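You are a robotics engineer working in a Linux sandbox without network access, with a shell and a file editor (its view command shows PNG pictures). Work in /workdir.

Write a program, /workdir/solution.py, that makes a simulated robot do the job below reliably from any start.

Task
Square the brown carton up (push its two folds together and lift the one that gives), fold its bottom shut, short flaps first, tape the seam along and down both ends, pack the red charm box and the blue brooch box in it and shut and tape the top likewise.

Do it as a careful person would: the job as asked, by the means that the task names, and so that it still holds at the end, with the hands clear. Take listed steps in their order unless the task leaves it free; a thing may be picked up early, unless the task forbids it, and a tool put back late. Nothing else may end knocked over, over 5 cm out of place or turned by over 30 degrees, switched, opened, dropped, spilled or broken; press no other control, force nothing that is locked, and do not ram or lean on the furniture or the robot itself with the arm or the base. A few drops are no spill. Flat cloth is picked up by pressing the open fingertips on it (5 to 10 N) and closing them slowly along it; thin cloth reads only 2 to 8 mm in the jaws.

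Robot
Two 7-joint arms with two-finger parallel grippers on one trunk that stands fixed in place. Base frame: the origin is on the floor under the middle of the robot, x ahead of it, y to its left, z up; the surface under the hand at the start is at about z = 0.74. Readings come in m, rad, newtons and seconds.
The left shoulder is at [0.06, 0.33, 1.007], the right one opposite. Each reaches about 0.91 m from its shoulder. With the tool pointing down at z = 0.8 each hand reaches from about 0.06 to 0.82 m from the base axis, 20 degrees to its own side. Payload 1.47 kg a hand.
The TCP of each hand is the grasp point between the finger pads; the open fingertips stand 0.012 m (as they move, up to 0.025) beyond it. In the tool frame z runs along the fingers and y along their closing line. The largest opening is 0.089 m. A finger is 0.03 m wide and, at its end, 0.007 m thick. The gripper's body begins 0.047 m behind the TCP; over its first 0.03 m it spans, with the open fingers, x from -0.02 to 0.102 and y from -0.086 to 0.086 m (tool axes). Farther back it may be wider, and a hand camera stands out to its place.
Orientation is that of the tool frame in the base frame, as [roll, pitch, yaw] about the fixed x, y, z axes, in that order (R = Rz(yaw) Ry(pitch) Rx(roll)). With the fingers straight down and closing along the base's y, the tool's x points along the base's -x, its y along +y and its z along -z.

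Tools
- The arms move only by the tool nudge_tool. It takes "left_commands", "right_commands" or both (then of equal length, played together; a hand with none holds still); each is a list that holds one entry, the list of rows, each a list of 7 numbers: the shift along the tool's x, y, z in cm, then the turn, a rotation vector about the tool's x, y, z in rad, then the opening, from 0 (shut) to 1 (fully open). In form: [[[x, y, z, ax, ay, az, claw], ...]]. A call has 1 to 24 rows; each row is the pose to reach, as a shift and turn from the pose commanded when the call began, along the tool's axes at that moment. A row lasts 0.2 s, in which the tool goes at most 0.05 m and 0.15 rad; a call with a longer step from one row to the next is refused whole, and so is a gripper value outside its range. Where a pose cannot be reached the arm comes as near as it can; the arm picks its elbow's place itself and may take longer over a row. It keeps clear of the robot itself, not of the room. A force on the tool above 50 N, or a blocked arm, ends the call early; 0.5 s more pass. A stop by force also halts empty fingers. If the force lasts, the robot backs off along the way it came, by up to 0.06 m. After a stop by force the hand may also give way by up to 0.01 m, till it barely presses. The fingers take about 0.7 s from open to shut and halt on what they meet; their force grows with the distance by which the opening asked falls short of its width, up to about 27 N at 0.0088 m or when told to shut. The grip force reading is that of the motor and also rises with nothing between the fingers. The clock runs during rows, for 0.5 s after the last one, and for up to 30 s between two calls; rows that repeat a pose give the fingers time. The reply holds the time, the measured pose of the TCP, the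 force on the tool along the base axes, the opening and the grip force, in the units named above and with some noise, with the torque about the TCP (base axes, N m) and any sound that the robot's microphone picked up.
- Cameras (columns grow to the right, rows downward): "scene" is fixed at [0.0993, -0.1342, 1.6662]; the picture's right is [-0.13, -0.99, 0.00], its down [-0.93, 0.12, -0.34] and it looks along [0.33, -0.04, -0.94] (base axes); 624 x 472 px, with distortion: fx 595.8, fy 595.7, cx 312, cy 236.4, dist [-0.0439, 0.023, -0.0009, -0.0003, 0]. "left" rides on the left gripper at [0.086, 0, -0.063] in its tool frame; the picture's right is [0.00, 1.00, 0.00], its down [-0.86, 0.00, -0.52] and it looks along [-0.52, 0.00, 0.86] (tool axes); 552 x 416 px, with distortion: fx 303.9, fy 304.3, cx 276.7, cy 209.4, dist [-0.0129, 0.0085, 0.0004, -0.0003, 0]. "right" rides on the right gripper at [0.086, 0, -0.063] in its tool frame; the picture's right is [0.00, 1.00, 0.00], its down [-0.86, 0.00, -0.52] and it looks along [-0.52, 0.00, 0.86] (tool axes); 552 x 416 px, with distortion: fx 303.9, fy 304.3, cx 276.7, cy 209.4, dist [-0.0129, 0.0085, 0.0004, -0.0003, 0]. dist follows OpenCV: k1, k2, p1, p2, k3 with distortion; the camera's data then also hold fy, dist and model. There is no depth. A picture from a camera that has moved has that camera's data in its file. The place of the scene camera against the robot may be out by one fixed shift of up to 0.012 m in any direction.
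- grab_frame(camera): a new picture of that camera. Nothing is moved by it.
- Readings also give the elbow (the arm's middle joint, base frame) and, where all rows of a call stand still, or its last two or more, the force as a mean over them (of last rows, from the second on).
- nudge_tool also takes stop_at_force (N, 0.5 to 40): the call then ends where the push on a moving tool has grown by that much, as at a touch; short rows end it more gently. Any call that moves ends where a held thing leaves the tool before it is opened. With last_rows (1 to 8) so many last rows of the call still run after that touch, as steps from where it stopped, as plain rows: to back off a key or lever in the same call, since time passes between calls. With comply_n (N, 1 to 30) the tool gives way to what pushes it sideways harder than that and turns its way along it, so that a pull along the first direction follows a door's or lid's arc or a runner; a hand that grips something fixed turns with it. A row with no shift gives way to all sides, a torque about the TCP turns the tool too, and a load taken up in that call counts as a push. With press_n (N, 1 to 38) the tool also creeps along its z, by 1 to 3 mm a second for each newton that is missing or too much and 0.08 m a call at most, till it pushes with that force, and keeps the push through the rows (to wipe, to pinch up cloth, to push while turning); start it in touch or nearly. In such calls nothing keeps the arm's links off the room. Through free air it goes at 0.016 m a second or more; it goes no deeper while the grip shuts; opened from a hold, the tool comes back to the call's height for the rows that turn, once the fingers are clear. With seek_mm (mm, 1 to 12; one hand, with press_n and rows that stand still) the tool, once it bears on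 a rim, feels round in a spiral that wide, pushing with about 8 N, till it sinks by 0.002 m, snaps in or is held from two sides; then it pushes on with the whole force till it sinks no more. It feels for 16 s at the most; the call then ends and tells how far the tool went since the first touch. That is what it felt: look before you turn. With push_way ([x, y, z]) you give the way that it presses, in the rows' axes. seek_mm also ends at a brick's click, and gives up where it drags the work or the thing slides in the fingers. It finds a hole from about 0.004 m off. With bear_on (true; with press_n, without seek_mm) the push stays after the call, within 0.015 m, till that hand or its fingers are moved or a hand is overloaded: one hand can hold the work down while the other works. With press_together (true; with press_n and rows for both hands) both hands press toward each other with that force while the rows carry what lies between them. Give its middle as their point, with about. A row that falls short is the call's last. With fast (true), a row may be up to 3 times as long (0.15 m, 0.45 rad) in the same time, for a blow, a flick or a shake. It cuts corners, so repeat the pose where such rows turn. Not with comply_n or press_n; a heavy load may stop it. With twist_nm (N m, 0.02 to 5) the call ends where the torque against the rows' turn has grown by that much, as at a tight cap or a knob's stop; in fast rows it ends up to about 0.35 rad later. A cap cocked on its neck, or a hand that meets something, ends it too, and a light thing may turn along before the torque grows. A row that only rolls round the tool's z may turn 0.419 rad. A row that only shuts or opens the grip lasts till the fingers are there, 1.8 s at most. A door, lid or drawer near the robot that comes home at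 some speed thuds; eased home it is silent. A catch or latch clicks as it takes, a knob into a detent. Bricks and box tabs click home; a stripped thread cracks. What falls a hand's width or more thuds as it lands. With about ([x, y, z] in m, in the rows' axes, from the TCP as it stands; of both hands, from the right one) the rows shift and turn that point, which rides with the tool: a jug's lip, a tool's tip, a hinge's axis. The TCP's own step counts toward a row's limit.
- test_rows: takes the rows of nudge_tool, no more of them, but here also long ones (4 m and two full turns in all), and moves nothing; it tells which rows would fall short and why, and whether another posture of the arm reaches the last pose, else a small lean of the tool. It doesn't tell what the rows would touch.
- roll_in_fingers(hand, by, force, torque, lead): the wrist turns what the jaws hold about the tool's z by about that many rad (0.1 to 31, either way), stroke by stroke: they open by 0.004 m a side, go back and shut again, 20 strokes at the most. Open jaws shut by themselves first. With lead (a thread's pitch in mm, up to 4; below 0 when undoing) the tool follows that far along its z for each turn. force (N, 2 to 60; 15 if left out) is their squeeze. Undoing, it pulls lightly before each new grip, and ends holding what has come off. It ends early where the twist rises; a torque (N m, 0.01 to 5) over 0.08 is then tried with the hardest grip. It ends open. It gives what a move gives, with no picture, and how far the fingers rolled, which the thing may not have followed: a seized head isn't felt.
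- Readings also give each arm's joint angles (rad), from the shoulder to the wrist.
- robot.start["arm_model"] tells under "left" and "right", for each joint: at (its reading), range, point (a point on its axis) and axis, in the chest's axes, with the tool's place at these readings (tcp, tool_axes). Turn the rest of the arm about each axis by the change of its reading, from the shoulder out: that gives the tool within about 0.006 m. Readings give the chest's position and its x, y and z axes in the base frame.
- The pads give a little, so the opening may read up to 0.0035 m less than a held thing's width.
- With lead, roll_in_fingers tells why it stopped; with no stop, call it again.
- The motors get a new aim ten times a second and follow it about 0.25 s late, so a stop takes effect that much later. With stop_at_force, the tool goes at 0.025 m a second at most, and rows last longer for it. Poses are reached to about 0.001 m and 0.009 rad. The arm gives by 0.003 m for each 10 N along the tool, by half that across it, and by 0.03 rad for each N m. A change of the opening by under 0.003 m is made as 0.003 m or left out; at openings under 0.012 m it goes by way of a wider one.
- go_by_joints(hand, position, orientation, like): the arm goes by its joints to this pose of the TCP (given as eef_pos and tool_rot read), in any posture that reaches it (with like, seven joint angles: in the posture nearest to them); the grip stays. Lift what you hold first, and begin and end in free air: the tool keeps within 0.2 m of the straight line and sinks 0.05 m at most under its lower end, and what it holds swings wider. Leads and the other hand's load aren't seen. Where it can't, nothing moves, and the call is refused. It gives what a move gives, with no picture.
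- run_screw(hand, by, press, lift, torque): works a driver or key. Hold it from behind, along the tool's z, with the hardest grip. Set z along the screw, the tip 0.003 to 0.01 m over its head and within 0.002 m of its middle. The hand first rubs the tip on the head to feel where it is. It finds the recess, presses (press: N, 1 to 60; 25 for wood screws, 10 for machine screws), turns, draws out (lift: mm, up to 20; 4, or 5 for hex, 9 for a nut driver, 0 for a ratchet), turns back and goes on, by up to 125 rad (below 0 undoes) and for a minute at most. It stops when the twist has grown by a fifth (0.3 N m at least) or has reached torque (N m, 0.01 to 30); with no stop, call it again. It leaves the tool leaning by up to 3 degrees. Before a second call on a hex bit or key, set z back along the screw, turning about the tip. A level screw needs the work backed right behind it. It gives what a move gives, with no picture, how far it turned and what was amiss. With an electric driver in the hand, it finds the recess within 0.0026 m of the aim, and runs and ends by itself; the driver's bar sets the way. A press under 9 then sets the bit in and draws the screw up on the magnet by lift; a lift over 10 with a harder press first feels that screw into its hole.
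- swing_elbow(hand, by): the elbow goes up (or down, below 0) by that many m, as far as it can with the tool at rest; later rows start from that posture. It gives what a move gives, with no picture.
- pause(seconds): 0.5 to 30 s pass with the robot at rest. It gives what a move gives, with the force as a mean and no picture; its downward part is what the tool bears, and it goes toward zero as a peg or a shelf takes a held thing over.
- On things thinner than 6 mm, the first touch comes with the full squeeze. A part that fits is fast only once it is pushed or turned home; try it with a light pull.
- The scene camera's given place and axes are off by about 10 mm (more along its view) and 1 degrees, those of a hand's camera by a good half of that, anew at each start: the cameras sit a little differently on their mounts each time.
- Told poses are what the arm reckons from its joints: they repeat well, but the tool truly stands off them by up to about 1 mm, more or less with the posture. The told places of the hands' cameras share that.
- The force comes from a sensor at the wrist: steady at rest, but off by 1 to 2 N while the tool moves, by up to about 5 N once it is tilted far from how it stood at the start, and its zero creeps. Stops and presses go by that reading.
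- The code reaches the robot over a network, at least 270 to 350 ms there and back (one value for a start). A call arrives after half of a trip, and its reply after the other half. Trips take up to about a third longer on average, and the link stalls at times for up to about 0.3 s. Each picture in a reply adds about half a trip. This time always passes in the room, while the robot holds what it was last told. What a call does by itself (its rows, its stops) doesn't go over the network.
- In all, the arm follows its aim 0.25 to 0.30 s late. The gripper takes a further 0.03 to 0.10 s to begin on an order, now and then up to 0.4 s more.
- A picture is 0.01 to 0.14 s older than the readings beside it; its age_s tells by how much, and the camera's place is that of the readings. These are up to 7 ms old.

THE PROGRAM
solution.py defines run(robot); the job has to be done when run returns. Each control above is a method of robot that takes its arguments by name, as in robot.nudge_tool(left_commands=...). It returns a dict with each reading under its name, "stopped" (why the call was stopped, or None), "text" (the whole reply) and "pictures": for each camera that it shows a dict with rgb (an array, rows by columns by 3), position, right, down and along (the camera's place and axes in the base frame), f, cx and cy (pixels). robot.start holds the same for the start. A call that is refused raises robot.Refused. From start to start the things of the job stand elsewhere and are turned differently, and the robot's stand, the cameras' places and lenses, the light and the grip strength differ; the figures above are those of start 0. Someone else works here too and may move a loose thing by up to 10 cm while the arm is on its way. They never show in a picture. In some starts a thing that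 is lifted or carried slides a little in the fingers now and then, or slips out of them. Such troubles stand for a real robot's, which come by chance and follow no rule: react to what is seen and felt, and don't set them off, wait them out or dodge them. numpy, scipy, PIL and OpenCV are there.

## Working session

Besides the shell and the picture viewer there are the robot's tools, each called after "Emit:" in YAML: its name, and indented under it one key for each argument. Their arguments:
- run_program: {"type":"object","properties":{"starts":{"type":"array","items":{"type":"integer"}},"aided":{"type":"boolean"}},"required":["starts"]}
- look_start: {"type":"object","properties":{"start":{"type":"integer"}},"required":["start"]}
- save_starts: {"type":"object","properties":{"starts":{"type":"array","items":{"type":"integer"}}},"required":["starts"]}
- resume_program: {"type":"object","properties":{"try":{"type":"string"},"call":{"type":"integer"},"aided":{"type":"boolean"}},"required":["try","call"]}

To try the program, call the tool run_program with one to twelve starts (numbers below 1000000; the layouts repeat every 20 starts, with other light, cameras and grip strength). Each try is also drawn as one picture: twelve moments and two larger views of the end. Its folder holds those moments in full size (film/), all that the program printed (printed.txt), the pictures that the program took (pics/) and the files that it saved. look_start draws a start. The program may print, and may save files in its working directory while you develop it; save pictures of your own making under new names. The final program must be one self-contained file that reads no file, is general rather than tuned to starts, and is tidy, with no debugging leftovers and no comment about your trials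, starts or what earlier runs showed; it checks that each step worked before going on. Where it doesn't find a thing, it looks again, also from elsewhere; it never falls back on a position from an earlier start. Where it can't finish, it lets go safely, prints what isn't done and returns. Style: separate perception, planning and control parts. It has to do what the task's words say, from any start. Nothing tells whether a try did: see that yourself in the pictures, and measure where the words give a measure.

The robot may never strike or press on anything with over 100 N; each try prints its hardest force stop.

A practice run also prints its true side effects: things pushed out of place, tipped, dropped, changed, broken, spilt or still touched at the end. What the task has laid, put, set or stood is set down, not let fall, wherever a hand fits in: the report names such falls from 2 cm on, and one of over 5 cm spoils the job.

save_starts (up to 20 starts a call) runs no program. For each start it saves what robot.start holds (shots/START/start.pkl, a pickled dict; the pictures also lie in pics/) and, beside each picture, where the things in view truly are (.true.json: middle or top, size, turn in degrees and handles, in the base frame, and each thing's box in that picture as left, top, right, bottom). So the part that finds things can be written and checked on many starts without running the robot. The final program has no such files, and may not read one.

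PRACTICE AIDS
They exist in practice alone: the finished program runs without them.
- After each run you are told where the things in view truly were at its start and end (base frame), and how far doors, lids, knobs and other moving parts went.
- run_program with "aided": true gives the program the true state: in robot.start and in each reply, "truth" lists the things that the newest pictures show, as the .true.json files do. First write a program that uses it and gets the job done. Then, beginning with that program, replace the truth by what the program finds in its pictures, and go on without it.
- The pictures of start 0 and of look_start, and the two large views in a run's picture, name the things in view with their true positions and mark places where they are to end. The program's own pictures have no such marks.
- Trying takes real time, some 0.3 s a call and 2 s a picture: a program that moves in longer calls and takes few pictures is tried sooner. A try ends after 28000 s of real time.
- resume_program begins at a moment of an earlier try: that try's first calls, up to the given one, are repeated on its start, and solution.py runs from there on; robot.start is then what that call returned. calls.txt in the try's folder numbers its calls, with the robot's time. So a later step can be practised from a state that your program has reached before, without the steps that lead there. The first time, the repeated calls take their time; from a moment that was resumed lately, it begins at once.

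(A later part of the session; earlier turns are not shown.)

```bash
cd /workdir && cat src/30_views.py src/35_finding.py src/40_watching.py
```

```text
# ======================================================================================
# Perception: pictures and cameras
# ======================================================================================

# Hue, its leeway, and the strengths of tint at which likeness rises and falls, all against the table's grey.
COLOURS = {"grey": (0, 360, (-1, -0.5, 0.07, 0.13)), "tan": (57, 11, (0.24, 0.33, 0.60, 0.75)),
           "orange": (63, 11, (0.55, 0.70, 3, 4)), "red": (3, 16, (0.35, 0.55, 3, 4)),
           "blue": (-120, 22, (0.14, 0.24, 3, 4))}


class View:
    """A picture with the camera that took it and the robot's hull at that moment."""

    def __init__(self, camera, picture, spheres):
        self.camera = camera
        self.rgb = np.asarray(picture["rgb"], np.uint8)
        self.focal = vec(picture["f"], picture.get("fy", picture["f"]))
        self.middle = vec(picture["cx"], picture["cy"])
        self.dist = np.array(picture.get("dist", np.zeros(5)), float)
        axes = np.column_stack([picture["right"], picture["down"], picture["along"]])
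        self.told = Pose(vec(*picture["position"]), Rotation.from_matrix(axes).as_matrix())
        self.pose = self.told
        self.clear = self.clear_of(spheres)
        self.soft = cv2.GaussianBlur(self.rgb.astype(np.float32), (0, 0), 0.7) + 6
        self.shade = np.log(self.soft)
        self.tint = -np.diff(self.shade, axis=2)
        self.grey = np.zeros(2, np.float32)
        self.maps = {}

    def correct(self, mount, grey):
        """Apply what is known of the camera: its true place on its mount and its tint of the table."""
        self.pose, self.grey, self.maps = self.told.carry(mount), np.float32(grey), {}
        return self

    def likeness(self, colour):
        """From 0 to 1, how well each pixel has that colour."""
        if colour not in self.maps:
            hue, spread, strengths = COLOURS[colour]
            x, y = np.moveaxis(self.tint - self.grey, 2, 0)
            off = np.abs(wrap(np.degrees(np.arctan2(y, x)) - hue))
            like = np.interp(np.hypot(x, y), strengths, (0, 1, 1, 0)) * np.clip(2 - off / spread, 0, 1)
            self.maps[colour] = like.astype(np.float32)
        return self.maps[colour]

    def rays(self, pixels):
        """Directions in the camera's own axes."""
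        K = np.array([[self.focal[0], 0, self.middle[0]], [0, self.focal[1], self.middle[1]], [0, 0, 1]])
        flat = cv2.undistortPoints(np.asarray(pixels, float).reshape(-1, 1, 2), K, self.dist)[:, 0]
        return unit(np.c_[flat, np.ones(len(flat))])

    def project(self, points):
        local = (points - self.pose.p) @ self.pose.R
        xy = local[..., :2] / np.maximum(local[..., 2:], 1e-3)
        k1, k2, p1, p2, _ = self.dist
        x, y = np.clip(xy[..., 0], -2, 2), np.clip(xy[..., 1], -2, 2)
        r = x * x + y * y
        radial = 1 + k1 * r + k2 * r * r
        bent = np.stack([x * radial + 2 * p1 * x * y + p2 * (r + 2 * x * x),
                         y * radial + 2 * p2 * x * y + p1 * (r + 2 * y * y)], -1)
        return bent * self.focal + self.middle

    def clear_of(self, spheres):
        """1 where the robot cannot be in the picture, else 0."""
        height, width = self.rgb.shape[:2]
        grid = np.stack(np.meshgrid(np.arange(1.5, width, 4), np.arange(1.5, height, 4)), -1)
        centres = (spheres[:, :3] - self.told.p) @ self.told.R
        radii, reach = spheres[:, 3] * 1.1 + 0.008, norm(centres)
        seen = (reach > radii + 0.012) & (centres[:, 2] > 0)
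        hidden = self.rays(grid) @ unit(centres[seen]).T > np.sqrt(1 - (radii[seen] / reach[seen]) ** 2)
        clear = 1 - hidden.any(1).reshape(grid.shape[:2]).astype(np.float32)
        return cv2.resize(clear, (width, height), interpolation=cv2.INTER_NEAREST)

    def without(self, blocks):
        """The same view, blind where the blocks may hide something."""
        view = copy(self)
        view.clear = self.clear.copy()
        for block in blocks:
            corners = block._replace(half=block.half + 0.004).corners()
            points = np.concatenate([corners + (corner - corners) * t for corner in corners for t in (0, 0.25, 0.5)])
            points = points[(points - self.pose.p) @ self.pose.R[:, 2] > 0.005]
            if len(points) > 2:
                cv2.fillConvexPoly(view.clear, cv2.convexHull(np.int32(self.project(points))), 0.0)
        return view

    @staticmethod
    def sample(image, pixels):
        """Values of a map between its pixels; 0 outside of it."""
        flat = pixels.reshape(-1, 2).astype(np.float32)
        padded = np.resize(flat, (len(flat) // 1024 + 1, 1024, 2))
        values = cv2.remap(image, padded, None, cv2.INTER_LINEAR, borderMode=cv2.BORDER_CONSTANT)
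        return values.reshape(-1, *image.shape[2:])[:len(flat)].reshape(pixels.shape[:-1] + image.shape[2:])


def matched_rays(views):
    """Pairs of rays that meet in a feature: both views' numbers and the directions in their own axes."""
    sift, found, pairs = cv2.SIFT_create(1500, contrastThreshold=0.02, enable_precise_upscale=True), [], []
    for view in views:
        keys, marks = sift.detectAndCompute(cv2.cvtColor(view.rgb, cv2.COLOR_RGB2GRAY), view.clear.astype(np.uint8))
        enough = len(keys) > 10
        found.append(enough and (view.rays([k.pt for k in keys]), np.sqrt(marks / marks.sum(1, keepdims=True))))
    for i, j in itertools.combinations([k for k, f in enumerate(found) if f], 2):
        (rays_i, marks_i), (rays_j, marks_j) = found[i], found[j]
        base = views[j].told.p - views[i].told.p
        if norm(base) < 0.05:
            continue
        planes = unit(np.cross(base, rays_i @ views[i].told.R.T))
        unlike = np.sqrt(np.maximum(2 - 2 * marks_i @ marks_j.T, 0))
        unlike[np.abs(planes @ views[j].told.R @ rays_j.T) > 0.09] = 2
        order = np.argpartition(unlike, 1, axis=1)[:, :2]
        best, second = np.take_along_axis(unlike, order, 1).T
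        mutual = unlike.argmin(0)[order[:, 0]] == np.arange(len(order))
        pairs += [(i, j, rays_i[k], rays_j[order[k, 0]])
                  for k in np.flatnonzero(mutual & (best < 0.75 * second) & (best < 0.5))]
    return [np.array(column) for column in zip(*pairs)]


def calibrate(views):
    """Each camera's true place on its mount, such that the features of all views line up."""
    cameras = sorted({view.camera for view in views})
    doubt = np.array([vec(0.008, 0.008, 0.008, 0.014, 0.014, 0.014) * (1.0 if name == "scene" else 0.55)
                      for name in cameras])
    pairs = matched_rays(views)

    def corrections(x):
        return {name: Pose(row[:3], from_rotvec(row[3:])) for name, row in zip(cameras, x.reshape(-1, 6) * doubt)}

    def misses(x):
        fixes = corrections(x)
        poses = [view.told.carry(fixes[view.camera]) for view in views]
        p, R = np.array([pose.p for pose in poses]), np.array([pose.R for pose in poses])
        i, j, a, b = pairs
        a, b, base = np.einsum("nij,nj->ni", R[i], a), np.einsum("nij,nj->ni", R[j], b), p[j] - p[i]
        return (np.cross(a, b) * base).sum(1) / np.hypot(norm(np.cross(base, a)), norm(np.cross(base, b)))

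    x = np.zeros(doubt.size)
    if not pairs or len(pairs[0]) < 150:
        return corrections(x)
    for scale in (0.03, 0.015, 0.007, 0.004, 0.002, 0.002):
        weight = 1 / (1 + (misses(x) / scale) ** 2) / (3 * scale)
        x = least_squares(lambda y: np.r_[misses(y) * weight, y], x, max_nfev=4).x
    return corrections(x)


def table_tint(views):
    """The commonest near-neutral tint in front of the robot, in the views of one camera."""
    spots = level_grid(np.arange(0.25, 0.7, 0.01), np.arange(-0.5, 0.3, 0.01), TABLE)
    tints = []
    for view in views:
        pixels = view.project(spots)
        tints.append(view.sample(view.tint, pixels)[view.sample(view.clear, pixels) > 0.99])
    tints, grey = np.concatenate(tints), np.zeros(2)
    for reach in (0.2, 0.12, 0.08, 0.06, 0.05):
        near = tints[norm(tints - grey) < reach]
        grey = np.median(near, 0) if len(near) > 50 else grey
    return grey


def level_grid(xs, ys, z):
    return np.stack(np.broadcast_arrays(xs[:, None], ys[None, :], z), -1)


def colour_at(views, colour, points):
    """The likeness of a colour at points, over the views that show them, and how many do."""
    total, count = 0, 0
    for view in views:
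        pixels = view.project(points)
        seen = view.sample(view.clear, pixels)
        total, count = total + seen * view.sample(view.likeness(colour), pixels), count + seen
    return total / np.maximum(count, 1), count


# ======================================================================================
# Perception: finding things
# ======================================================================================

CELL = 0.004


class Sighting(NamedTuple):
    """support is the share of the thing's outline that the pictures bear out."""
    thing: Thing
    support: float


def find_table(views):
    """The grey top, from its near edge and its sides."""
    xs, ys = np.arange(0.0, 1.3, 0.005), np.arange(-1.0, 0.8, 0.005)
    grid = level_grid(xs, ys, TABLE)
    bright = [view.sample(view.shade[..., 1], view.project(grid)) for view in views]
    greys = [colour_at([view], "grey", grid) for view in views]
    total = 0
    for shade, (grey, seen) in zip(bright, greys):
        usual = shade[(grey > 0.5) & (grid[..., 0] > 0.25) & (grid[..., 0] < 0.7)]
        if len(usual):
            total = total + grey * (shade > np.median(usual) - 0.55)
    top = np.float32(total / np.maximum(sum(seen for _, seen in greys), 1))

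    def step(profile):
        return np.convolve(profile, np.r_[np.ones(4), 0, -np.ones(4)] / 4, "same")

    best = None
    for yaw in np.arange(-20, 20.1, 0.5):
        turned = grid @ turn(UP, yaw).T
        image = View.sample(top, (turned[..., 1::-1] - (ys[0], xs[0])) / 0.005)
        across, along = step(image[(xs > 0.3) & (xs < 0.7)].mean(0)), step(image[:, (ys > -0.45) & (ys < 0.15)].mean(1))
        near = np.argmax(along * (xs > 0.16) * (xs < 0.55))
        right, left = np.argmax(across * (ys < -0.25)), np.argmin(across * (ys > 0))
        sharpness = along[near] + across[right] - across[left]
        if best is None or sharpness > best[0]:
            pose = Pose(turn(UP, yaw) @ vec(xs[near], ys[right], 0), turn(UP, yaw))
            best = sharpness, Table(pose, ys[left] - ys[right])
    return best[1] if best[0] > 0.9 else None


def find_leaflet(views, table):
    """Blocks round the leaflet that stands at the back, from the features on its face."""
    i, j, a, b = matched_rays(views)
    p, R = np.array([view.pose.p for view in views]), np.array([view.pose.R for view in views])
    a, b, base = np.einsum("nij,nj->ni", R[i], a), np.einsum("nij,nj->ni", R[j], b), p[j] - p[i]
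    normal = np.cross(a, b)
    points = p[i] + a * ((np.cross(base, b) * normal).sum(1) / (normal ** 2).sum(1))[:, None]
    sure = (norm(normal) > 0.2) & (np.abs((base * unit(normal)).sum(1)) < 0.002)
    points = points[sure & (points[:, 2] > TABLE + 0.02) & (points[:, 2] < TABLE + 0.3) & (table.inset(points) > 0)]
    if len(points) < 30:
        return None
    terms = np.c_[np.ones(len(points)), points[:, 1], points[:, 2] - TABLE]
    picks = np.random.default_rng(0).integers(len(points), size=(200, 3))
    planes = (np.linalg.pinv(terms[picks]) @ points[picks, :1])[..., 0]
    face = np.abs(planes @ terms.T - points[:, 0]) < 0.005
    face = face[face.sum(1).argmax()]
    foot, drift, slant = np.linalg.lstsq(terms[face], points[face, 0], rcond=None)[0]
    axes = frame(UP, vec(1, -drift, 0))
    sideways = np.percentile((points[face] - vec(foot, 0, 0)) @ axes[:, 1], (0.5, 99.5))
    half = max(LEAFLET_SIZE[1] / 2, LEAFLET_SIZE[1] - 0.02 - np.ptp(sideways) / 2)
    stand = Pose(vec(foot, 0, TABLE) + axes[:, 1] * sideways.mean(), axes)
    lean = np.degrees(np.arctan(slant * axes[0, 0]))
    front = Pose(stand.p, axes @ turn(vec(0, 1, 0), lean))
    return [Block.between((0, -half, 0), (0.06, half, LEAFLET_SIZE[2] / cos(lean)), front),
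            Block.between((0.1, -half, 0), (LEAFLET_SIZE[0], half, LEAFLET_SIZE[2] * 0.75), stand)]


def likely_places(views, thing, centre, reach, yaws, table, count):
    """The thing at the few places and turns where its colours fit best."""
    marks = thing.marks()
    pad = int(max(norm(mark.points).max() for mark in marks) / CELL) + 2
    cells = 2 * int(reach / CELL / 2)
    xs, ys = (c + CELL * np.arange(-cells - pad, cells + pad + 1) for c in centre[:2])
    scores = np.zeros((len(yaws), cells + 1, cells + 1), np.float32)
    for mark in marks:
        grid = level_grid(xs, ys, mark.z)
        image = np.float32(colour_at(views, mark.colour, grid)[0] * (table.inset(grid) > -0.03))
        image = cv2.GaussianBlur(image, (0, 0), 0.8) * (mark.weight / len(mark.points))
        for score, yaw in zip(scores, yaws):
            for i, j in np.round(mark.points @ turn(UP, yaw)[:2, :2].T / CELL).astype(int) + pad:
                score += image[i:i + 2 * cells + 1:2, j:j + 2 * cells + 1:2]
    places = []
    for _ in range(count):
        k, i, j = np.unravel_index(scores.argmax(), scores.shape)
        if scores[k, i, j] > 0.2:
            places.append(thing.placed(vec(xs[pad + 2 * i], ys[pad + 2 * j]), yaws[k]))
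        scores[np.abs(wrap(yaws - yaws[k])) < 9, max(i - 1, 0):i + 2, max(j - 1, 0):j + 2] = 0
    return places


def outline(view, solids):
    """Points along the solids' outline in a view: two vertex numbers, share, outward normal, colour."""
    vertices = np.concatenate([solid.vertices for solid in solids])
    pixels, depths = np.float32(view.project(vertices)), (vertices - view.pose.p) @ view.pose.R[:, 2]
    covered = {solid.colour: np.zeros(view.clear.shape, np.uint8) for solid in solids}
    rows, first = [], 0
    for solid in solids:
        own = slice(first, first + len(solid.vertices))
        ring, first = first + cv2.convexHull(pixels[own], returnPoints=False)[:, 0], own.stop
        if depths[own].min() < 0.02:
            continue
        cv2.fillConvexPoly(covered[solid.colour], np.int32(pixels[ring] * 16), 1, cv2.LINE_8, 4)
        for a, b in zip(ring, np.roll(ring, -1)):
            dx, dy = pixels[b] - pixels[a]
            count = int(np.hypot(dx, dy) / 6 + 0.6)
            rows += [(a, b, (k + 0.5) / count, dy, -dx, list(covered).index(solid.colour)) for k in range(count)]
    rows = np.array(rows).reshape(-1, 6)
    a, b, share, normals = rows[:, 0].astype(int), rows[:, 1].astype(int), rows[:, 2:3], unit(rows[:, 3:5])
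    colours = np.array(list(covered))[rows[:, 5].astype(int)]
    at = view.project(vertices[a] * (1 - share) + vertices[b] * share)
    keep = np.minimum(view.sample(view.clear, at + 5 * normals), view.sample(view.clear, at - 5 * normals)) > 0.99
    for colour, mask in covered.items():
        keep &= (colours != colour) | (view.sample(mask, at + 2.2 * normals) + view.sample(mask, at + 5 * normals) == 0)
    return a[keep], b[keep], share[keep], normals[keep], colours[keep]


def nearest_edges(view, at, normals, colours, window):
    """How many pixels outward the colour really ends, and how clearly."""
    offsets = np.arange(-window - 4, window + 4.1, 0.5)
    pixels = at[:, None] + normals[:, None] * offsets[:, None]
    tangents = normals[:, None, ::-1] * (1, -1)
    rgb = 1 + sum(view.sample(view.soft, pixels + k * tangents) for k in (-1.5, 0, 1.5)) / 3
    like = np.zeros(pixels.shape[:2])
    for colour in set(colours):
        like[colours == colour] = view.sample(view.likeness(colour), pixels[colours == colour])
    change, usual = rgb[:, 10:-6] - rgb[:, 6:-10], rgb[:, 8:-8]
    lighter = (change * unit(usual)).sum(-1)
    strength = np.hypot(norm(change - lighter[..., None] * unit(usual)), 0.2 * lighter) / norm(usual)
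    inside = np.maximum.reduce([like[:, k:k - 16] for k in (0, 2, 4)])
    clarity = strength * inside * view.sample(view.clear, pixels[:, 8:-8] + 3 * normals[:, None]) * (1 - 0.85 * np.maximum(like[:, 13:-3], like[:, 15:-1]))
    peak = (clarity / (1 + (offsets[8:-8] / (1.5 * window)) ** 2)).argmax(1)
    near = strength * (np.abs(np.arange(strength.shape[1]) - peak[:, None]) <= 3)
    near = np.maximum(near - 0.6 * near.max(1, keepdims=True), 0) + 1e-12
    return near @ offsets[8:-8] / near.sum(1), np.clip(clarity[np.arange(len(peak)), peak] / 0.03, 0, 1)


def fit_outline(views, solids_for, doubts, windows=(12, 8, 5, 3, 3)):
    """The changes, of about the size of doubts, with which a model's outline lies on the pictures' edges."""
    x, support = np.zeros(len(doubts)), 0.0
    for window in windows:
        solids = solids_for(x * doubts)
        shapes = np.array([np.concatenate([solid.vertices for solid in solids_for((x + nudge) * doubts)])
                           for nudge in np.r_[np.zeros((1, len(x))), 0.01 * np.eye(len(x))]])
        found = []
        for view in views:
            a, b, share, normals, colours = outline(view, solids)
            if len(a) > 3:
                at = view.project(shapes[:, a] * (1 - share) + shapes[:, b] * share)
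                slopes = ((at[1:] - at[0]) * normals).sum(-1).T / 0.01
                found.append((slopes, *nearest_edges(view, at[0], normals, colours, window)))
        if sum(len(f[0]) for f in found) < 20:
            return x * doubts, 0.0
        slopes, gaps, clarity = map(np.concatenate, zip(*found))
        step = np.zeros(len(x))
        for scale in (window, window / 2, window / 3, window / 3):
            weight = 0.2 * clarity / (1 + ((gaps - slopes @ step) / scale) ** 2) ** 2
            step = np.linalg.solve(slopes.T * weight @ slopes + np.eye(len(x)), slopes.T @ (weight * gaps) - x)
        x = x + step
        support = float(np.mean((clarity > 0.4) & (np.abs(gaps - slopes @ step) < 2)))
    return x * doubts, support


def refine(views, thing):
    change, support = fit_outline(views, lambda x: thing.varied(x).solids(), thing.doubts())
    return Sighting(thing.varied(change), support)


def refine_held(views, thing, pinch):
    """A thing in the jaws may have slid along the pads, which lie across its y, and turned about the pinch.

    The fit's other changes only take up the camera's errors.
    """
    def slid(x):
        R = from_rotvec(x[3:])
        return replace(thing, pose=thing.pose.carry(Pose(pinch - R @ pinch + x[:3], R)))

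    doubts = vec(0.01, 0.0007, 0.004, 0.008, 0.1, 0.008)
    fits = [fit_outline(views, lambda x: slid(x).solids(), doubts, (40, 24, 12, 8, 5, 5)[first:]) for first in (3, 1, 0)]
    change, support = next(fit for fit in fits if fit[1] > max(support for _, support in fits) - 0.05)
    return Sighting(slid(change * (1, 0, 1, 0, 1, 0)), support)


def find(views, thing, table, reach=None, turns=180):
    """The best sighting of a thing within reach of where it is thought to be, or else on the whole table."""
    centre = thing.pose.p if reach else table.pose.points(vec(TABLE_DEPTH / 2, table.width / 2, 0))
    yaws = thing.yaw + np.arange(-turns, turns + 1, 5.0)
    guesses = likely_places(views, thing, centre, reach or table.width / 2 + 0.05, yaws, table, 3)
    return max((refine(views, guess) for guess in guesses + [thing] * bool(reach)),
               key=lambda sighting: sighting.support, default=Sighting(thing, 0.0))


def right_way_round(views, flat):
    """A flat carton's outline fits two ways; the slots of its upper layer tell which is true."""
    def slot_darkness(carton):
        level = Pose(at_height(carton.pose.p, TABLE + 0.01), turn(UP, carton.yaw))
        spots = level.points(level_grid(np.arange(-0.044, -0.017, 0.001), np.r_[-115:-55:5, 60:120:5] / 1000, 0.0))
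        depth = 0.0
        for view in views:
            pixels = view.project(spots)
            seen = view.sample(view.clear, pixels).min(0) > 0.99
            if seen.sum() > 5:
                profile = view.sample(view.shade[..., 1], pixels)[:, seen].mean(1)
                depth += np.median(profile) - profile.min()
        return depth

    return refine(views, max((flat, flat.moved(0, 0, 180)), key=slot_darkness))


def tape_shown(views, carton, end=0):
    """For stretches of the seam, or of the end at 1 or -1, whether tape shows there; None where no view tells.

    Tape differs in tint from the card beside it.
    """
    up = carton.upper_end * UP
    if end:
        normal, middles = end * X, [end * X * (HALF_LENGTH + BOARD) + up * height for height in (0.038, 0.024, 0.009)]
    else:
        normal, middles = up, [X * along + up * (LONG_HINGE + BOARD) for along in np.linspace(-0.094, 0.094, 10)]
    across = vec(-0.055, -0.047, -0.014, -0.008, 0.008, 0.014, 0.047, 0.055)[:, None, None] * Y
    verdicts = []
    for middle in middles:
        patch = carton.pose.points(middle + across + np.linspace(-0.004, 0.004, 5)[:, None] * np.cross(Y, normal))
        contrasts = []
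        for view in views:
            pixels = view.project(patch)
            facing = unit(view.pose.p - carton.pose.points(middle)) @ carton.pose.R @ normal
            if facing > 0.35 and view.sample(view.clear, pixels).min() > 0.99:
                tints = view.sample(view.tint, pixels).mean(1)
                contrasts.append(norm(tints[2:6] - tints[[0, 1, 6, 7]].mean(0)).min())
        verdicts.append(bool(max(contrasts) > 0.055) if contrasts else None)
    return verdicts


def shows_inside(views, carton, box):
    """Whether a good part of a box's colour shows on the carton's floor."""
    z = carton.floor_height + 2 * box.half[2]
    spots = level_grid(np.arange(-HALF_LENGTH, HALF_LENGTH, CELL), np.arange(-HALF_WIDTH, HALF_WIDTH, CELL), z)
    spots = at_height(carton.pose.p, 0) + spots @ turn(UP, carton.yaw).T
    areas = [colour_at([view], box.colour, spots)[0].sum() * CELL ** 2 for view in views]
    return max(areas) > 0.6 * box.half[0] * box.half[1]


# ======================================================================================
# Perception: keeping track
# ======================================================================================

ENOUGH_SUPPORT = {"carton": 0.6, "tape gun": 0.55, "red box": 0.4, "blue box": 0.4}


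def believed(sighting):
    return sighting.support >= ENOUGH_SUPPORT[sighting.thing.name]


def best_of(sightings):
    return max(sightings, key=lambda sighting: sighting.support)


class Eyes:
    """Takes pictures and corrects them by what is known of each camera."""

    def __init__(self, hands):
        self.hands, self.mounts, self.greys = hands, {}, {}

    def calibrate(self, views):
        self.mounts = calibrate(views)
        for camera, mount in self.mounts.items():
            self.greys[camera] = table_tint([view.correct(mount, (0, 0)) for view in views if view.camera == camera])
        for view in views:
            self.corrected(view)

    def corrected(self, view):
        return view.correct(self.mounts[view.camera], self.greys[view.camera])

    def look(self, *cameras):
        return [self.corrected(self.hands.picture(camera)) for camera in cameras or ("scene", *SIDES)]


def first_world(views):
    """The table and all that is on it, from pictures alone."""
    table = find_table(views)
    leaflet = table and find_leaflet(views, table)
    if not table:
        raise Setback("the table was not found")
    world = World(table, leaflet or [Block.between((0.34, 0, 0), (TABLE_DEPTH, table.width, TABLE + 0.28), table.pose)])
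    for thing in (Carton.flat(), Box.lying("red"), Box.lying("blue"), Gun.lying()):
        sighting = find(views, thing, table)
        if not believed(sighting):
            raise Setback(f"the {thing.name} was not found")
        world.things[thing.name] = sighting.thing
    world.things["carton"] = right_way_round(views, world.things["carton"]).thing
    return world


def unhidden(views, world, thing):
    """The views, blind where the carton may hide another thing."""
    return views if thing.name == "carton" else [view.without(world.things["carton"].blocks()) for view in views]


def follow_up(views, world, guesses, anywhere=False):
    """The best sighting of a thing that is in one of some states: where it is expected, near there, or anywhere."""
    views = unhidden(views, world, guesses[0])
    expected, *others = (refine(views, guess) for guess in guesses)
    best = best_of([expected] + [sighting for sighting in others if sighting.support > expected.support + 0.04])
    if best.support < ENOUGH_SUPPORT[best.thing.name] + 0.15:
        best = best_of([best] + [find(views, guess, world.table, 0.13, 60) for guess in guesses])
    if anywhere and not believed(best):
        best = best_of([best] + [find(views, guess, world.table) for guess in guesses])
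    return best
```

```bash
cd /workdir && cat src/50_motion_planning.py src/55_skills.py
```

```text
# ======================================================================================
# Planning: postures and routes
# ======================================================================================

FINGER_SPHERES = 6
NO_LOAD = np.zeros((0, 4))
ROUTE_MARGIN = 0.025


class Track(NamedTuple):
    """The postures that an arm takes along a path, with its hull and the path's stage at each."""
    choice: tuple
    stages: list
    q: np.ndarray
    centres: np.ndarray
    radii: np.ndarray
    cost: float

    def gap(self, other):
        """The least distance from another arm that moves in step."""
        return sphere_gap(self.centres, self.radii, other.centres, other.radii).min()

    def gap_during(self, stages, other):
        """The least distance, in some stages, from another arm anywhere on its track."""
        return sphere_gap(self.centres[np.isin(self.stages, stages), None], self.radii, other.centres, other.radii).min()


def sphere_gap(centres, radii, other_centres, other_radii):
    squares = (centres ** 2).sum(-1)[..., :, None] + (other_centres ** 2).sum(-1)[..., None, :]
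    apart = np.sqrt(np.maximum(squares - 2 * centres @ other_centres.swapaxes(-1, -2), 0))
    return (apart - radii[:, None] - other_radii).min((-1, -2))


def block_gaps(centres, radii, blocks):
    gaps = np.ones(centres.shape[:-1])
    for block in blocks:
        gaps = np.minimum(gaps, block.distance(centres) - radii)
    return gaps


def self_gap(centres, radii):
    return sphere_gap(centres[..., Arm.WRIST:, :], radii[Arm.WRIST:], centres[..., :Arm.TRUNK, :], radii[:Arm.TRUNK])


class Planner:
    """Finds postures for tool paths, and routes between postures, clear of what stands around."""

    def __init__(self, arms):
        self.arms = arms
        self.random = np.random.default_rng(1)

    def tracks(self, side, skill, choices, blocks, work=(), load=NO_LOAD, near=None, start=None, seeds=5):
        """The workable ways for one arm to do a skill with any of some choices, cheapest first.

        Fingers and load may touch the table. The hand may touch the work, the arm's links may not.
        """
        arm, paths = self.arms[side], [skill(*choice) for choice in choices]
        blocks = [*blocks, self.arms[other(side)].pedestal]
        stages = [stage for stage, poses in paths[0].items() for _ in poses]
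        paths = [sum(path.values(), []) for path in paths]
        p = np.array([[pose.p for pose in path] for path in paths])
        R = np.array([[pose.R for pose in path] for path in paths])
        hand = np.array([np.r_[hand_spheres(pose.grip), load] for pose in paths[0]])
        body = len(hand[0]) - len(load) - FINGER_SPHERES
        tool = p[:, :, None] + hand[..., :3] @ R.swapaxes(-1, -2)
        gaps = block_gaps(tool, hand[0, :, 3], blocks)
        gaps[..., :body] = np.minimum(gaps[..., :body], tool[..., :body, 2] - hand[0, :body, 3] - TABLE) - 0.003
        room = gaps.min((1, 2))
        stretch = norm(p - 0.22 * R[..., 2] - arm.shoulder)
        index = np.flatnonzero((room > 0) & (stretch.max(1) < 0.76) & (stretch.min(1) > 0.16))
        if not len(index):
            return []
        if start is None:
            q, index = arm.seeds(p[index, 0], R[index, 0], seeds).reshape(-1, 7), np.repeat(index, seeds)
        else:
            q = np.tile(start, (len(index), 1))
        postures = np.zeros((len(index), 0, 7))
        for t in range(p.shape[1]):
            fresh = t == 0 and start is None
            q, miss = arm.solve(p[index, t], R[index, t], q, 8 if fresh else 4,
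                                0.1 * fresh * (np.arange(len(q)) % 2)[:, None])
            good = (miss < 0.001) & (arm.leeway(q) > 0.12)
            q, index, postures = q[good], index[good], np.concatenate([postures, q[:, None]], 1)[good]
            if not len(index):
                return []
        centres, radii = arm.hull(postures, hand)
        links = slice(Arm.TRUNK, len(Arm.LINKS))
        link_room = np.minimum(block_gaps(centres[..., links, :], radii[links], [*blocks, *work]),
                               centres[..., links, 2] - radii[links] - TABLE).min((1, 2)) - 0.008
        room = np.minimum(room[index], np.minimum(link_room, self_gap(centres, radii).min(1) + 0.01))
        travel = 0.05 + 4 * norm(np.diff(p, axis=1)) + norm(to_rotvec(R[:, 1:] @ R[:, :-1].swapaxes(-1, -2)))
        haste = np.abs(np.diff(postures, axis=1)).max(2) / travel[index]
        cost = (np.abs(postures - arm.REST).max(1) @ vec(0.15, 0.2, 0.2, 0.15, 0.12, 0.08, 0.05)
                + 4 * np.maximum(0, 0.45 - arm.leeway(postures).min(1))
                + 2 * np.maximum(0, 0.9 - postures[..., 3].min(1))
                + 0.5 * np.maximum(0, haste.max(1, initial=0) - 1.5)
                + 30 * np.maximum(0, 0.02 - room))
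        if near is not None:
            cost += 0.06 * norm(postures[:, 0] - near)
        return [Track(choices[index[i]], stages, postures[i], centres[i], radii, cost[i])
                for i in np.argsort(cost) if room[i] > 0]

    def pair(self, skill, variants, blocks, work=(), depth=12):
        """The cheapest tracks, by side, for a skill whose two roles the arms share; None if there are none."""
        pairs = []
        for role in (1, -1):
            left = self.tracks("left", skill, [(role, *v) for v in variants], blocks, work)
            right = left and self.tracks("right", skill, [(-role, *v) for v in variants], blocks, work)
            pairs += itertools.product(left[:depth], right[:depth])
        for a, b in sorted(pairs, key=lambda two: two[0].cost + two[1].cost):
            if a.gap(b) > 0.004:
                return {"left": a, "right": b}
        return None

    def route(self, side, start, goal, hand, blocks, other_hull, allowed=None):
        """Postures that lead from start to goal by straight joint moves; None if there is no way."""
        arm = self.arms[side]

        def room(q):
            centres, radii = arm.hull(q, hand)
            moving, sizes = centres[..., Arm.TRUNK:, :], radii[Arm.TRUNK:]
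            gaps = np.minimum(block_gaps(moving, sizes, blocks), moving[..., 2] - sizes - TABLE).min(-1)
            gaps = np.minimum(gaps, sphere_gap(moving, sizes, *other_hull))
            gaps = np.minimum(gaps, self_gap(centres, radii) + ROUTE_MARGIN)
            return gaps if allowed is None else np.where(allowed(arm.forward(q)[1]), gaps, -1.0)

        if sphere_gap(*arm.hull(goal, hand), *other_hull) < 0:
            return None
        ends = [(end, room(end) - 0.004) for end in (start, goal)]

        def free(a, b, samples):
            q = a[..., None, :] + (b - a)[..., None, :] * np.linspace(0, 1, samples)[:, None]
            needed = np.minimum.reduce([least + 0.025 * norm(q - end) for end, least in ends])
            return (room(q) >= np.minimum(needed, ROUTE_MARGIN)).all(-1)

        def first_free(routes):
            routes.sort(key=lambda r: norm(np.diff([start, *r], axis=0)).sum())
            for r in routes[:12]:
                if all(free(a, b, 48) for a, b in zip([start, *r], r)):
                    return r
            return None

        found = first_free([[goal]])
        for spread in (0.25, 0.5, 0.9):
            if found:
                break
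            share = self.random.uniform(size=(2, 160, 1))
            vias = start + (goal - start) * share[0]
            vias[:, :6] += 0.6 * share[1] * (arm.REST - vias)[:, :6]
            vias = arm.within_limits(vias + spread * self.random.normal(size=vias.shape) * (arm.SPREAD + 0.2))
            vias = vias[(room(vias) > ROUTE_MARGIN) & (arm.leeway(vias) > 0.12)]
            out, back = free(start, vias, 14), free(goal, vias, 14)
            found = first_free([[via, goal] for via in vias[out & back]])
            if not found and out.any() and back.any():
                a, b = map(np.array, zip(*itertools.product(vias[out][:16], vias[back][:16])))
                linked = free(a, b, 14)
                found = first_free([[x, y, goal] for x, y in zip(a[linked], b[linked])])
        return found


def camera_pose(eye, target, roll, grip=1.0):
    """The tool pose for a picture from eye toward target; with no roll the picture's top is ahead."""
    axes = frame(target - eye, vec(0.0, -1.0, 0.0)) @ turn(UP, roll)
    return Pose(eye, axes).carry(CAMERA_MOUNT.inverse()).gripping(grip)


# ======================================================================================
# Planning: skills
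#
# A skill gives one hand's path as named stages, each a list of poses; the first pose hovers clear
# of the work. In skills for two hands, role is 1 or -1 and tells which side of the carton is whose.
# ======================================================================================

HOVER = 0.10
GUN_GRASP = Pose(vec(-0.205, 0.033, 0.0), frame(leaning(X, 45), X))


def located(origin, **stages):
    return {name: [origin.carry(pose) for pose in poses] for name, poses in stages.items()}


def level_frame(thing, z, role=1):
    return Pose(at_height(thing.pose.p, z), turn(UP, thing.yaw + (role < 0) * 180))


def glide(start, goal, t):
    """A level frame part of the way between two things' places; it turns by the shorter way."""
    return Pose(at_height(start.pose.p * (1 - t) + goal.pose.p * t, TABLE),
                turn(UP, start.yaw + t * wrap(goal.yaw - start.yaw)))


def dragging(start, goal, role, spot, lean, roll):
    """Press a fingertip on the flat carton and slide it."""
    spot = role * vec(*spot, 0.0)
    touch = touching(spot + UP * 3 * BOARD, UP, frame(leaning(-unit(spot), lean), turn(UP, roll) @ spot))
    first, last = glide(start, goal, 0), glide(start, goal, 1)
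    return {**located(first, hover=[touch.shifted(UP * HOVER)], near=[touch.shifted(UP * 0.012)], touch=[touch]),
            "slide": [glide(start, goal, t).carry(touch) for t in np.linspace(0, 1, 7)[1:]],
            **located(last, leave=[touch.shifted(UP * HOVER)])}


def fold_stop(skew, press, camera):
    """A shut finger that backs the fold which stays on the table."""
    lean = np.interp(skew, (45, 90), (0, 36))
    edge = vec(press - HALF_LENGTH - np.interp(skew, (30, 90), (0, BOARD)), 0, 0.0015 + 2 * FINGER_THICKNESS * sin(lean))
    return tip_at(edge - (X * cos(lean) + UP * sin(lean)) * FINGER_THICKNESS, frame(leaning(X, lean), Y * camera))


def fold_lifter(skew, press, camera, grip=0.5):
    """Half-open jaws that lift the other fold with one pad and come to sit astride it."""
    wall, span = X * cos(skew) + UP * sin(skew), grip * JAW_SPAN
    fold = vec(HALF_LENGTH, 0, BOARD) + 2 * HALF_WIDTH * wall
    if skew >= 85:
        lean = (180 - skew) / 2
        pad = fold + BOARD * (UP + X * (1 + cos(skew)) / sin(skew)) - wall * (span * sin(lean) / sin(skew) + press)
    else:
        lean, depth = np.interp(skew, (10, 60, 85), (20, 40, 47)), np.interp(skew, (2, 10, 45, 75), (-4, 0, 15, 24))
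        slope = max(skew, 90 - lean)
        pad = fold + BOARD * np.cross(Y, wall) - depth / 1000 * (X * cos(slope) + UP * sin(slope)) - X * press
    return tip_at(pad + (UP * sin(lean) - X * cos(lean)) * span / 2, frame(leaning(-X, lean), Y * camera), grip)


def squaring(carton, deepest, role, camera):
    """Push the folds together while one is lifted, then fold past square, for the card springs back."""
    origin = level_frame(carton, TABLE).carry(Pose(-X * HALF_WIDTH * cos(carton.skew), np.eye(3)))
    hand = fold_lifter if role > 0 else fold_stop
    steps = ((2, 0.004), (8, 0.012), (12, 0.016), (20, 0.011), (30, 0.004)), ((45, 0.002), (60, 0.001), (75, 0.001))
    ready = hand(np.clip(carton.skew, 2, 80), -0.008, camera)
    near = ready.shifted(-ready.R[:, 2] * np.interp(carton.skew, (2, 30), (0.02, 0.05)))
    pop, rise = ([hand(skew, press, camera) for skew, press in part if skew > carton.skew - 3] for part in steps)
    rise.append(hand(90, 0.0, camera))
    if role > 0:
        pin = [hand(92, 0.006, camera)]
        clear = pin * 2
        overfold = [hand(skew, np.interp(skew, (100, 125), (0.006, 0.003)), camera) for skew in np.linspace(99, deepest, 7)]
        back = [hand(skew, 0.002, camera) for skew in np.linspace(deepest, 84, 6)[1:]]
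        leave = [back[-1].shifted((X + UP) * d) for d in (0.008, 0.07)]
    else:
        pin = rise[-1:]
        clear = [rise[-1].shifted(by) for by in ((UP - X) * 0.03, vec(-0.13, 0, 0.17))]
        overfold, back, leave = clear[-1:] * 7, clear[-1:] * 5, clear[-1:] * 2
    return located(origin, hover=[near.shifted(UP * 0.08)], near=[near], down=[ready], pop=pop or [ready], rise=rise,
                   pin=pin, clear=clear, overfold=overfold, back=back, leave=leave)


def quarter_turn(carton, axis, sense, spot, swing):
    """The carton along a quarter turn about its own x or y, on the way to a spot and swung about the upright."""
    def at(t):
        tipped = carton.tipped(carton.pose.R[:, axis], 90 * sense * t)
        return tipped.moved(*(spot - tipped.pose.p)[:2] * t, swing * t)
    return [carton] + [at(t) for t in np.linspace(0, 1, 9)]


def tipping(course, axis, sense, role, cone, bias, grip=0.6):
    """Pinch opposite walls between the hands' fingertips, turn the carton just clear of the table and set it down."""
    start, end = course[0].pose, course[-1].pose
    pivot, half = start.R[:, axis], (HALF_LENGTH, HALF_WIDTH)[axis] + BOARD
    inward = -role * pivot
    R = frame(inward * cos(cone) - turn(pivot, bias - 45 * sense) @ UP * sin(cone), -inward)
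    touch = start.inverse().carry(touching(start.p - inward * half, -inward, R, grip))

    def hand(pose, press, lift=0.0):
        return pose.carry(touch.shifted(inward @ start.R * press)).shifted(UP * lift)

    return {"hover": [hand(start, -0.03, HOVER)], "near": [hand(start, -0.015)], "pinch": [hand(start, 0.004)],
            "turn": [hand(carton.pose, 0.004, 0.014) for carton in course[1:]], "down": [hand(end, 0.004)],
            "release": [hand(end, -0.02)], "leave": [hand(end, -0.05, HOVER + 0.03)]}


def carrying(start, goal, lift, role, camera):
    """Take the carton by a standing long flap and move it."""
    flap_top = start.pose.p[2] - TABLE + LONG_HINGE + FLAP
    hold = tip_at(vec(0, role * (HALF_WIDTH + BOARD / 2), flap_top - 0.045), frame(-UP, X * camera))
    above, around = hold.shifted(UP * 0.085).gripping(0.5), hold.gripping(0.5)
    return {**located(glide(start, goal, 0), hover=[above], near=[around]),
            "carry": [glide(start, goal, t).carry(hold.shifted(UP * lift)) for t in np.linspace(0, 1, 7)],
            **located(glide(start, goal, 1), down=[hold], release=[around], leave=[above])}


def flap_push(hinge, angle, radius, lean):
    """The shut hand against a flap at an angle; the hinge's middle is given from the carton's."""
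    outward = unit(at_height(hinge, 0))
    along, face = UP * cos(angle) - outward * sin(angle), UP * sin(angle) + outward * cos(angle)
    return touching(hinge + along * radius + face * BOARD, face, frame(leaning(-outward, lean), outward))


def short_folding(carton, deepest, role):
    """Push the short flaps in, further than they are to stay; the hands' pushes cancel, so the carton stays put."""
    def push(angle):
        return flap_push(vec(HALF_LENGTH, 0, SHORT_HINGE), angle, 0.058, 15)

    return located(level_frame(carton, carton.pose.p[2], role), hover=[push(-22).shifted(UP * 0.07)], near=[push(-22)],
                   fold=[push(a) for a in np.linspace(-5, deepest, 11)], back=[push(a) for a in np.linspace(117, 45, 5)],
                   leave=[push(45).shifted(vec(0.06, 0, 0.09))])


def long_folding(carton, first, role, lean=37):
    """Fold the long flaps in, one after the other.

    Raised short flaps would jam them, so the second hand's open jaws hold those down till the first flap does.
    A push from the side would tip the carton over, so the fingers' ends bear down on the flap's edge.
    """
    hinge, R = vec(0, HALF_WIDTH, LONG_HINGE), frame(leaning(-Y, lean), Y)

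    def push(angle):
        if angle > 90 - lean:
            return flap_push(hinge, angle, 0.056, lean)
        edge = hinge + turn(X, angle) @ vec(0, BOARD, FLAP)
        return tip_at(edge + R @ vec(np.interp(angle, (0, 50), (-0.002, 0.012)), 0, 0.004), R)

    ready, fold = push(0).shifted(-R[:, 2] * 0.015), [push(a) for a in np.linspace(0, 100, 9)]
    if role == first:
        stages = dict(hover=[ready.shifted(UP * 0.04)], near=[ready], hold=[ready], first=fold,
                      cross=fold[-1:] * 3, second=fold[-1:] * 9)
    else:
        hold = tip_at(vec(0, 0.031, SHORT_HINGE + BOARD - 0.018), frame(-UP, Y), 1.0)
        stages = dict(hover=[hold.shifted(UP * 0.13)], near=[hold.shifted(UP * 0.06)], hold=[hold], first=[hold] * 9,
                      cross=[hold.shifted(UP * 0.13), ready.shifted(UP * 0.03), ready], second=fold)
    return located(level_frame(carton, carton.pose.p[2], role), **stages,
                   back=[flap_push(hinge, a, 0.056, lean) for a in np.linspace(83, 15, 5)],
                   leave=[flap_push(hinge, 15, 0.056, lean).shifted(vec(0, 0.04, 0.07))])


def shutting(carton, direction, camera, lean, twist):
    """Press both long flaps shut ahead of the tape gun, a finger on each."""
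    R = frame(leaning(heading(twist), lean), heading(twist) * camera)
    spot = X * 0.065 + heading(twist) * FINGER_HALF_WIDTH * np.sign(lean)
    steps = ((0.055, 1.0), (0.04, 0.85), (0.03, 0.75), (0.02, 0.62), (0.01, 0.55), (0.003, 0.52), (-0.006, 0.52))
    press = [touching(spot + UP * z, UP, R, min(1.0, grip / cos(twist) + abs(twist) / 250)) for z, grip in steps]
    return located(level_frame(carton, carton.lid_height, direction), hover=[press[0].shifted(UP * 0.05)], press=press)


def steadying(carton, direction, camera, lean, toward):
    """Press on the taped part of the lid, behind the tape gun, so that the carton does not slide."""
    touch = touching(X * -0.06, UP, frame(leaning(heading(toward), lean), heading(toward) * camera))
    return located(level_frame(carton, carton.lid_height, direction),
                   hover=[touch.shifted(UP * 0.07)], press=[touch.shifted(-UP * 0.003)])


def taping(carton, grasp, direction):
    """Roll the gun up one end, along the seam and down the other end, and tilt its blade through the tape."""
    def gun(along, height, tilt):
        nose = leaning(-X, tilt)
        return Pose(vec(along, 0, height), np.column_stack([nose, np.cross(Y, nose), Y])).carry(grasp)

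    wall, lid, tails = HALF_LENGTH + BOARD + ROLLER, ROLLER - 0.005, (-0.014, -0.031, -0.05)
    return located(
        level_frame(carton, carton.lid_height, direction),
        hover=[gun(-wall - 0.03, 0.0, 5)],
        near=[gun(-wall - 0.012, tails[-1], 5)],
        climb=[gun(0.012 - wall, height, 5) for height in reversed(tails)],
        onto=[gun(0.007 - wall, 0.004, 5), gun(-0.104, lid + 0.003, 5)],
        start=[gun(-0.095, lid, 5), gun(-0.05, lid, 5)],
        along=[gun(0.0, lid, 15), gun(0.045, lid - 0.001, 32), gun(0.088, lid - 0.003, 50)],
        corner=[gun(wall - 0.008, lid + 0.001, 50), gun(wall + 0.001, 0.002, 50), gun(wall + 0.005, -0.006, 50),
                gun(wall + 0.005, tails[0], 50)],
        down=[gun(wall - 0.008, height, 50) for height in tails],
        cut=[gun(wall - 0.007, tails[-1], 41), gun(wall - 0.004, tails[-1], 35)],
        leave=[gun(wall + 0.025, tails[-1] + 0.005, 35), gun(wall + 0.03, 0.06, 35)])


def gun_handling(gun, grasp):
    """Take the gun by its handle. Its nose would droop, but the tilted hand's palm props its tail."""
    around = grasp.gripping(0.55)
    return located(gun.pose, hover=[around.shifted(vec(0.01, 0, 0.085))], around=[around],
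                   lift=[grasp.shifted(UP * 0.03), grasp.shifted(vec(0.04, 0, 0.09))])


def putting_back(thing, grasp, open_grip):
    """Set a thing down where it is to lie, and let go of it."""
    free = grasp.gripping(open_grip)
    return located(thing.pose, hover=[grasp.shifted(vec(0.02, 0, 0.09))], near=[grasp.shifted(UP * 0.02)], down=[grasp],
                   release=[free], leave=[free.shifted(vec(0.01, 0, 0.085))])


class Berth(NamedTuple):
    """A box's place in the carton, and how the hand holds it so as to fit in there too."""
    along: float
    across: float
    yaw: float
    roll: float
    pitch: float
    offset: float


BERTHS = {"red": Berth(0.036, -0.010, 39, -8, -24, 0.027), "blue": Berth(-0.047, 0.018, 33, 12, 7, -0.019)}


def box_grasp(box):
    berth, grip = BERTHS[box.colour], 2 * box.half[1] / JAW_SPAN
    R = turn(Y, berth.pitch) @ np.diag([1.0, -1.0, -1.0])
    return tip_at(vec(berth.offset, 0, box.half[2] - 0.014), R, grip).gripping(grip - 0.004 / JAW_SPAN)


def box_taking(box, end):
    hold = box_grasp(box)
    around = hold.gripping(1.0)
    return located(level_frame(box, box.pose.p[2], end), hover=[around.shifted(UP * 0.08)], around=[around],
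                   lift=[hold.shifted(UP * 0.02), hold.shifted(UP * 0.09)])


def packing(carton, box, grasp, end, mirror):
    """Lower a box to its berth, or to the berth's mirror image, and let go of it."""
    berth = BERTHS[box.colour]
    R = turn(UP, berth.yaw * mirror) @ turn(X, berth.roll * mirror)
    hold = Pose(vec(berth.along, berth.across * mirror, np.abs(R[2]) @ box.half), R).carry(grasp)
    free = hold.gripping((2 * box.half[1] + 0.006) / JAW_SPAN)
    return located(level_frame(carton, carton.floor_height, end), hover=[hold.shifted(UP * 0.195)], near=[hold.shifted(UP * 0.016)],
                   down=[hold], release=[free], leave=[free.shifted(UP * 0.195)])
```

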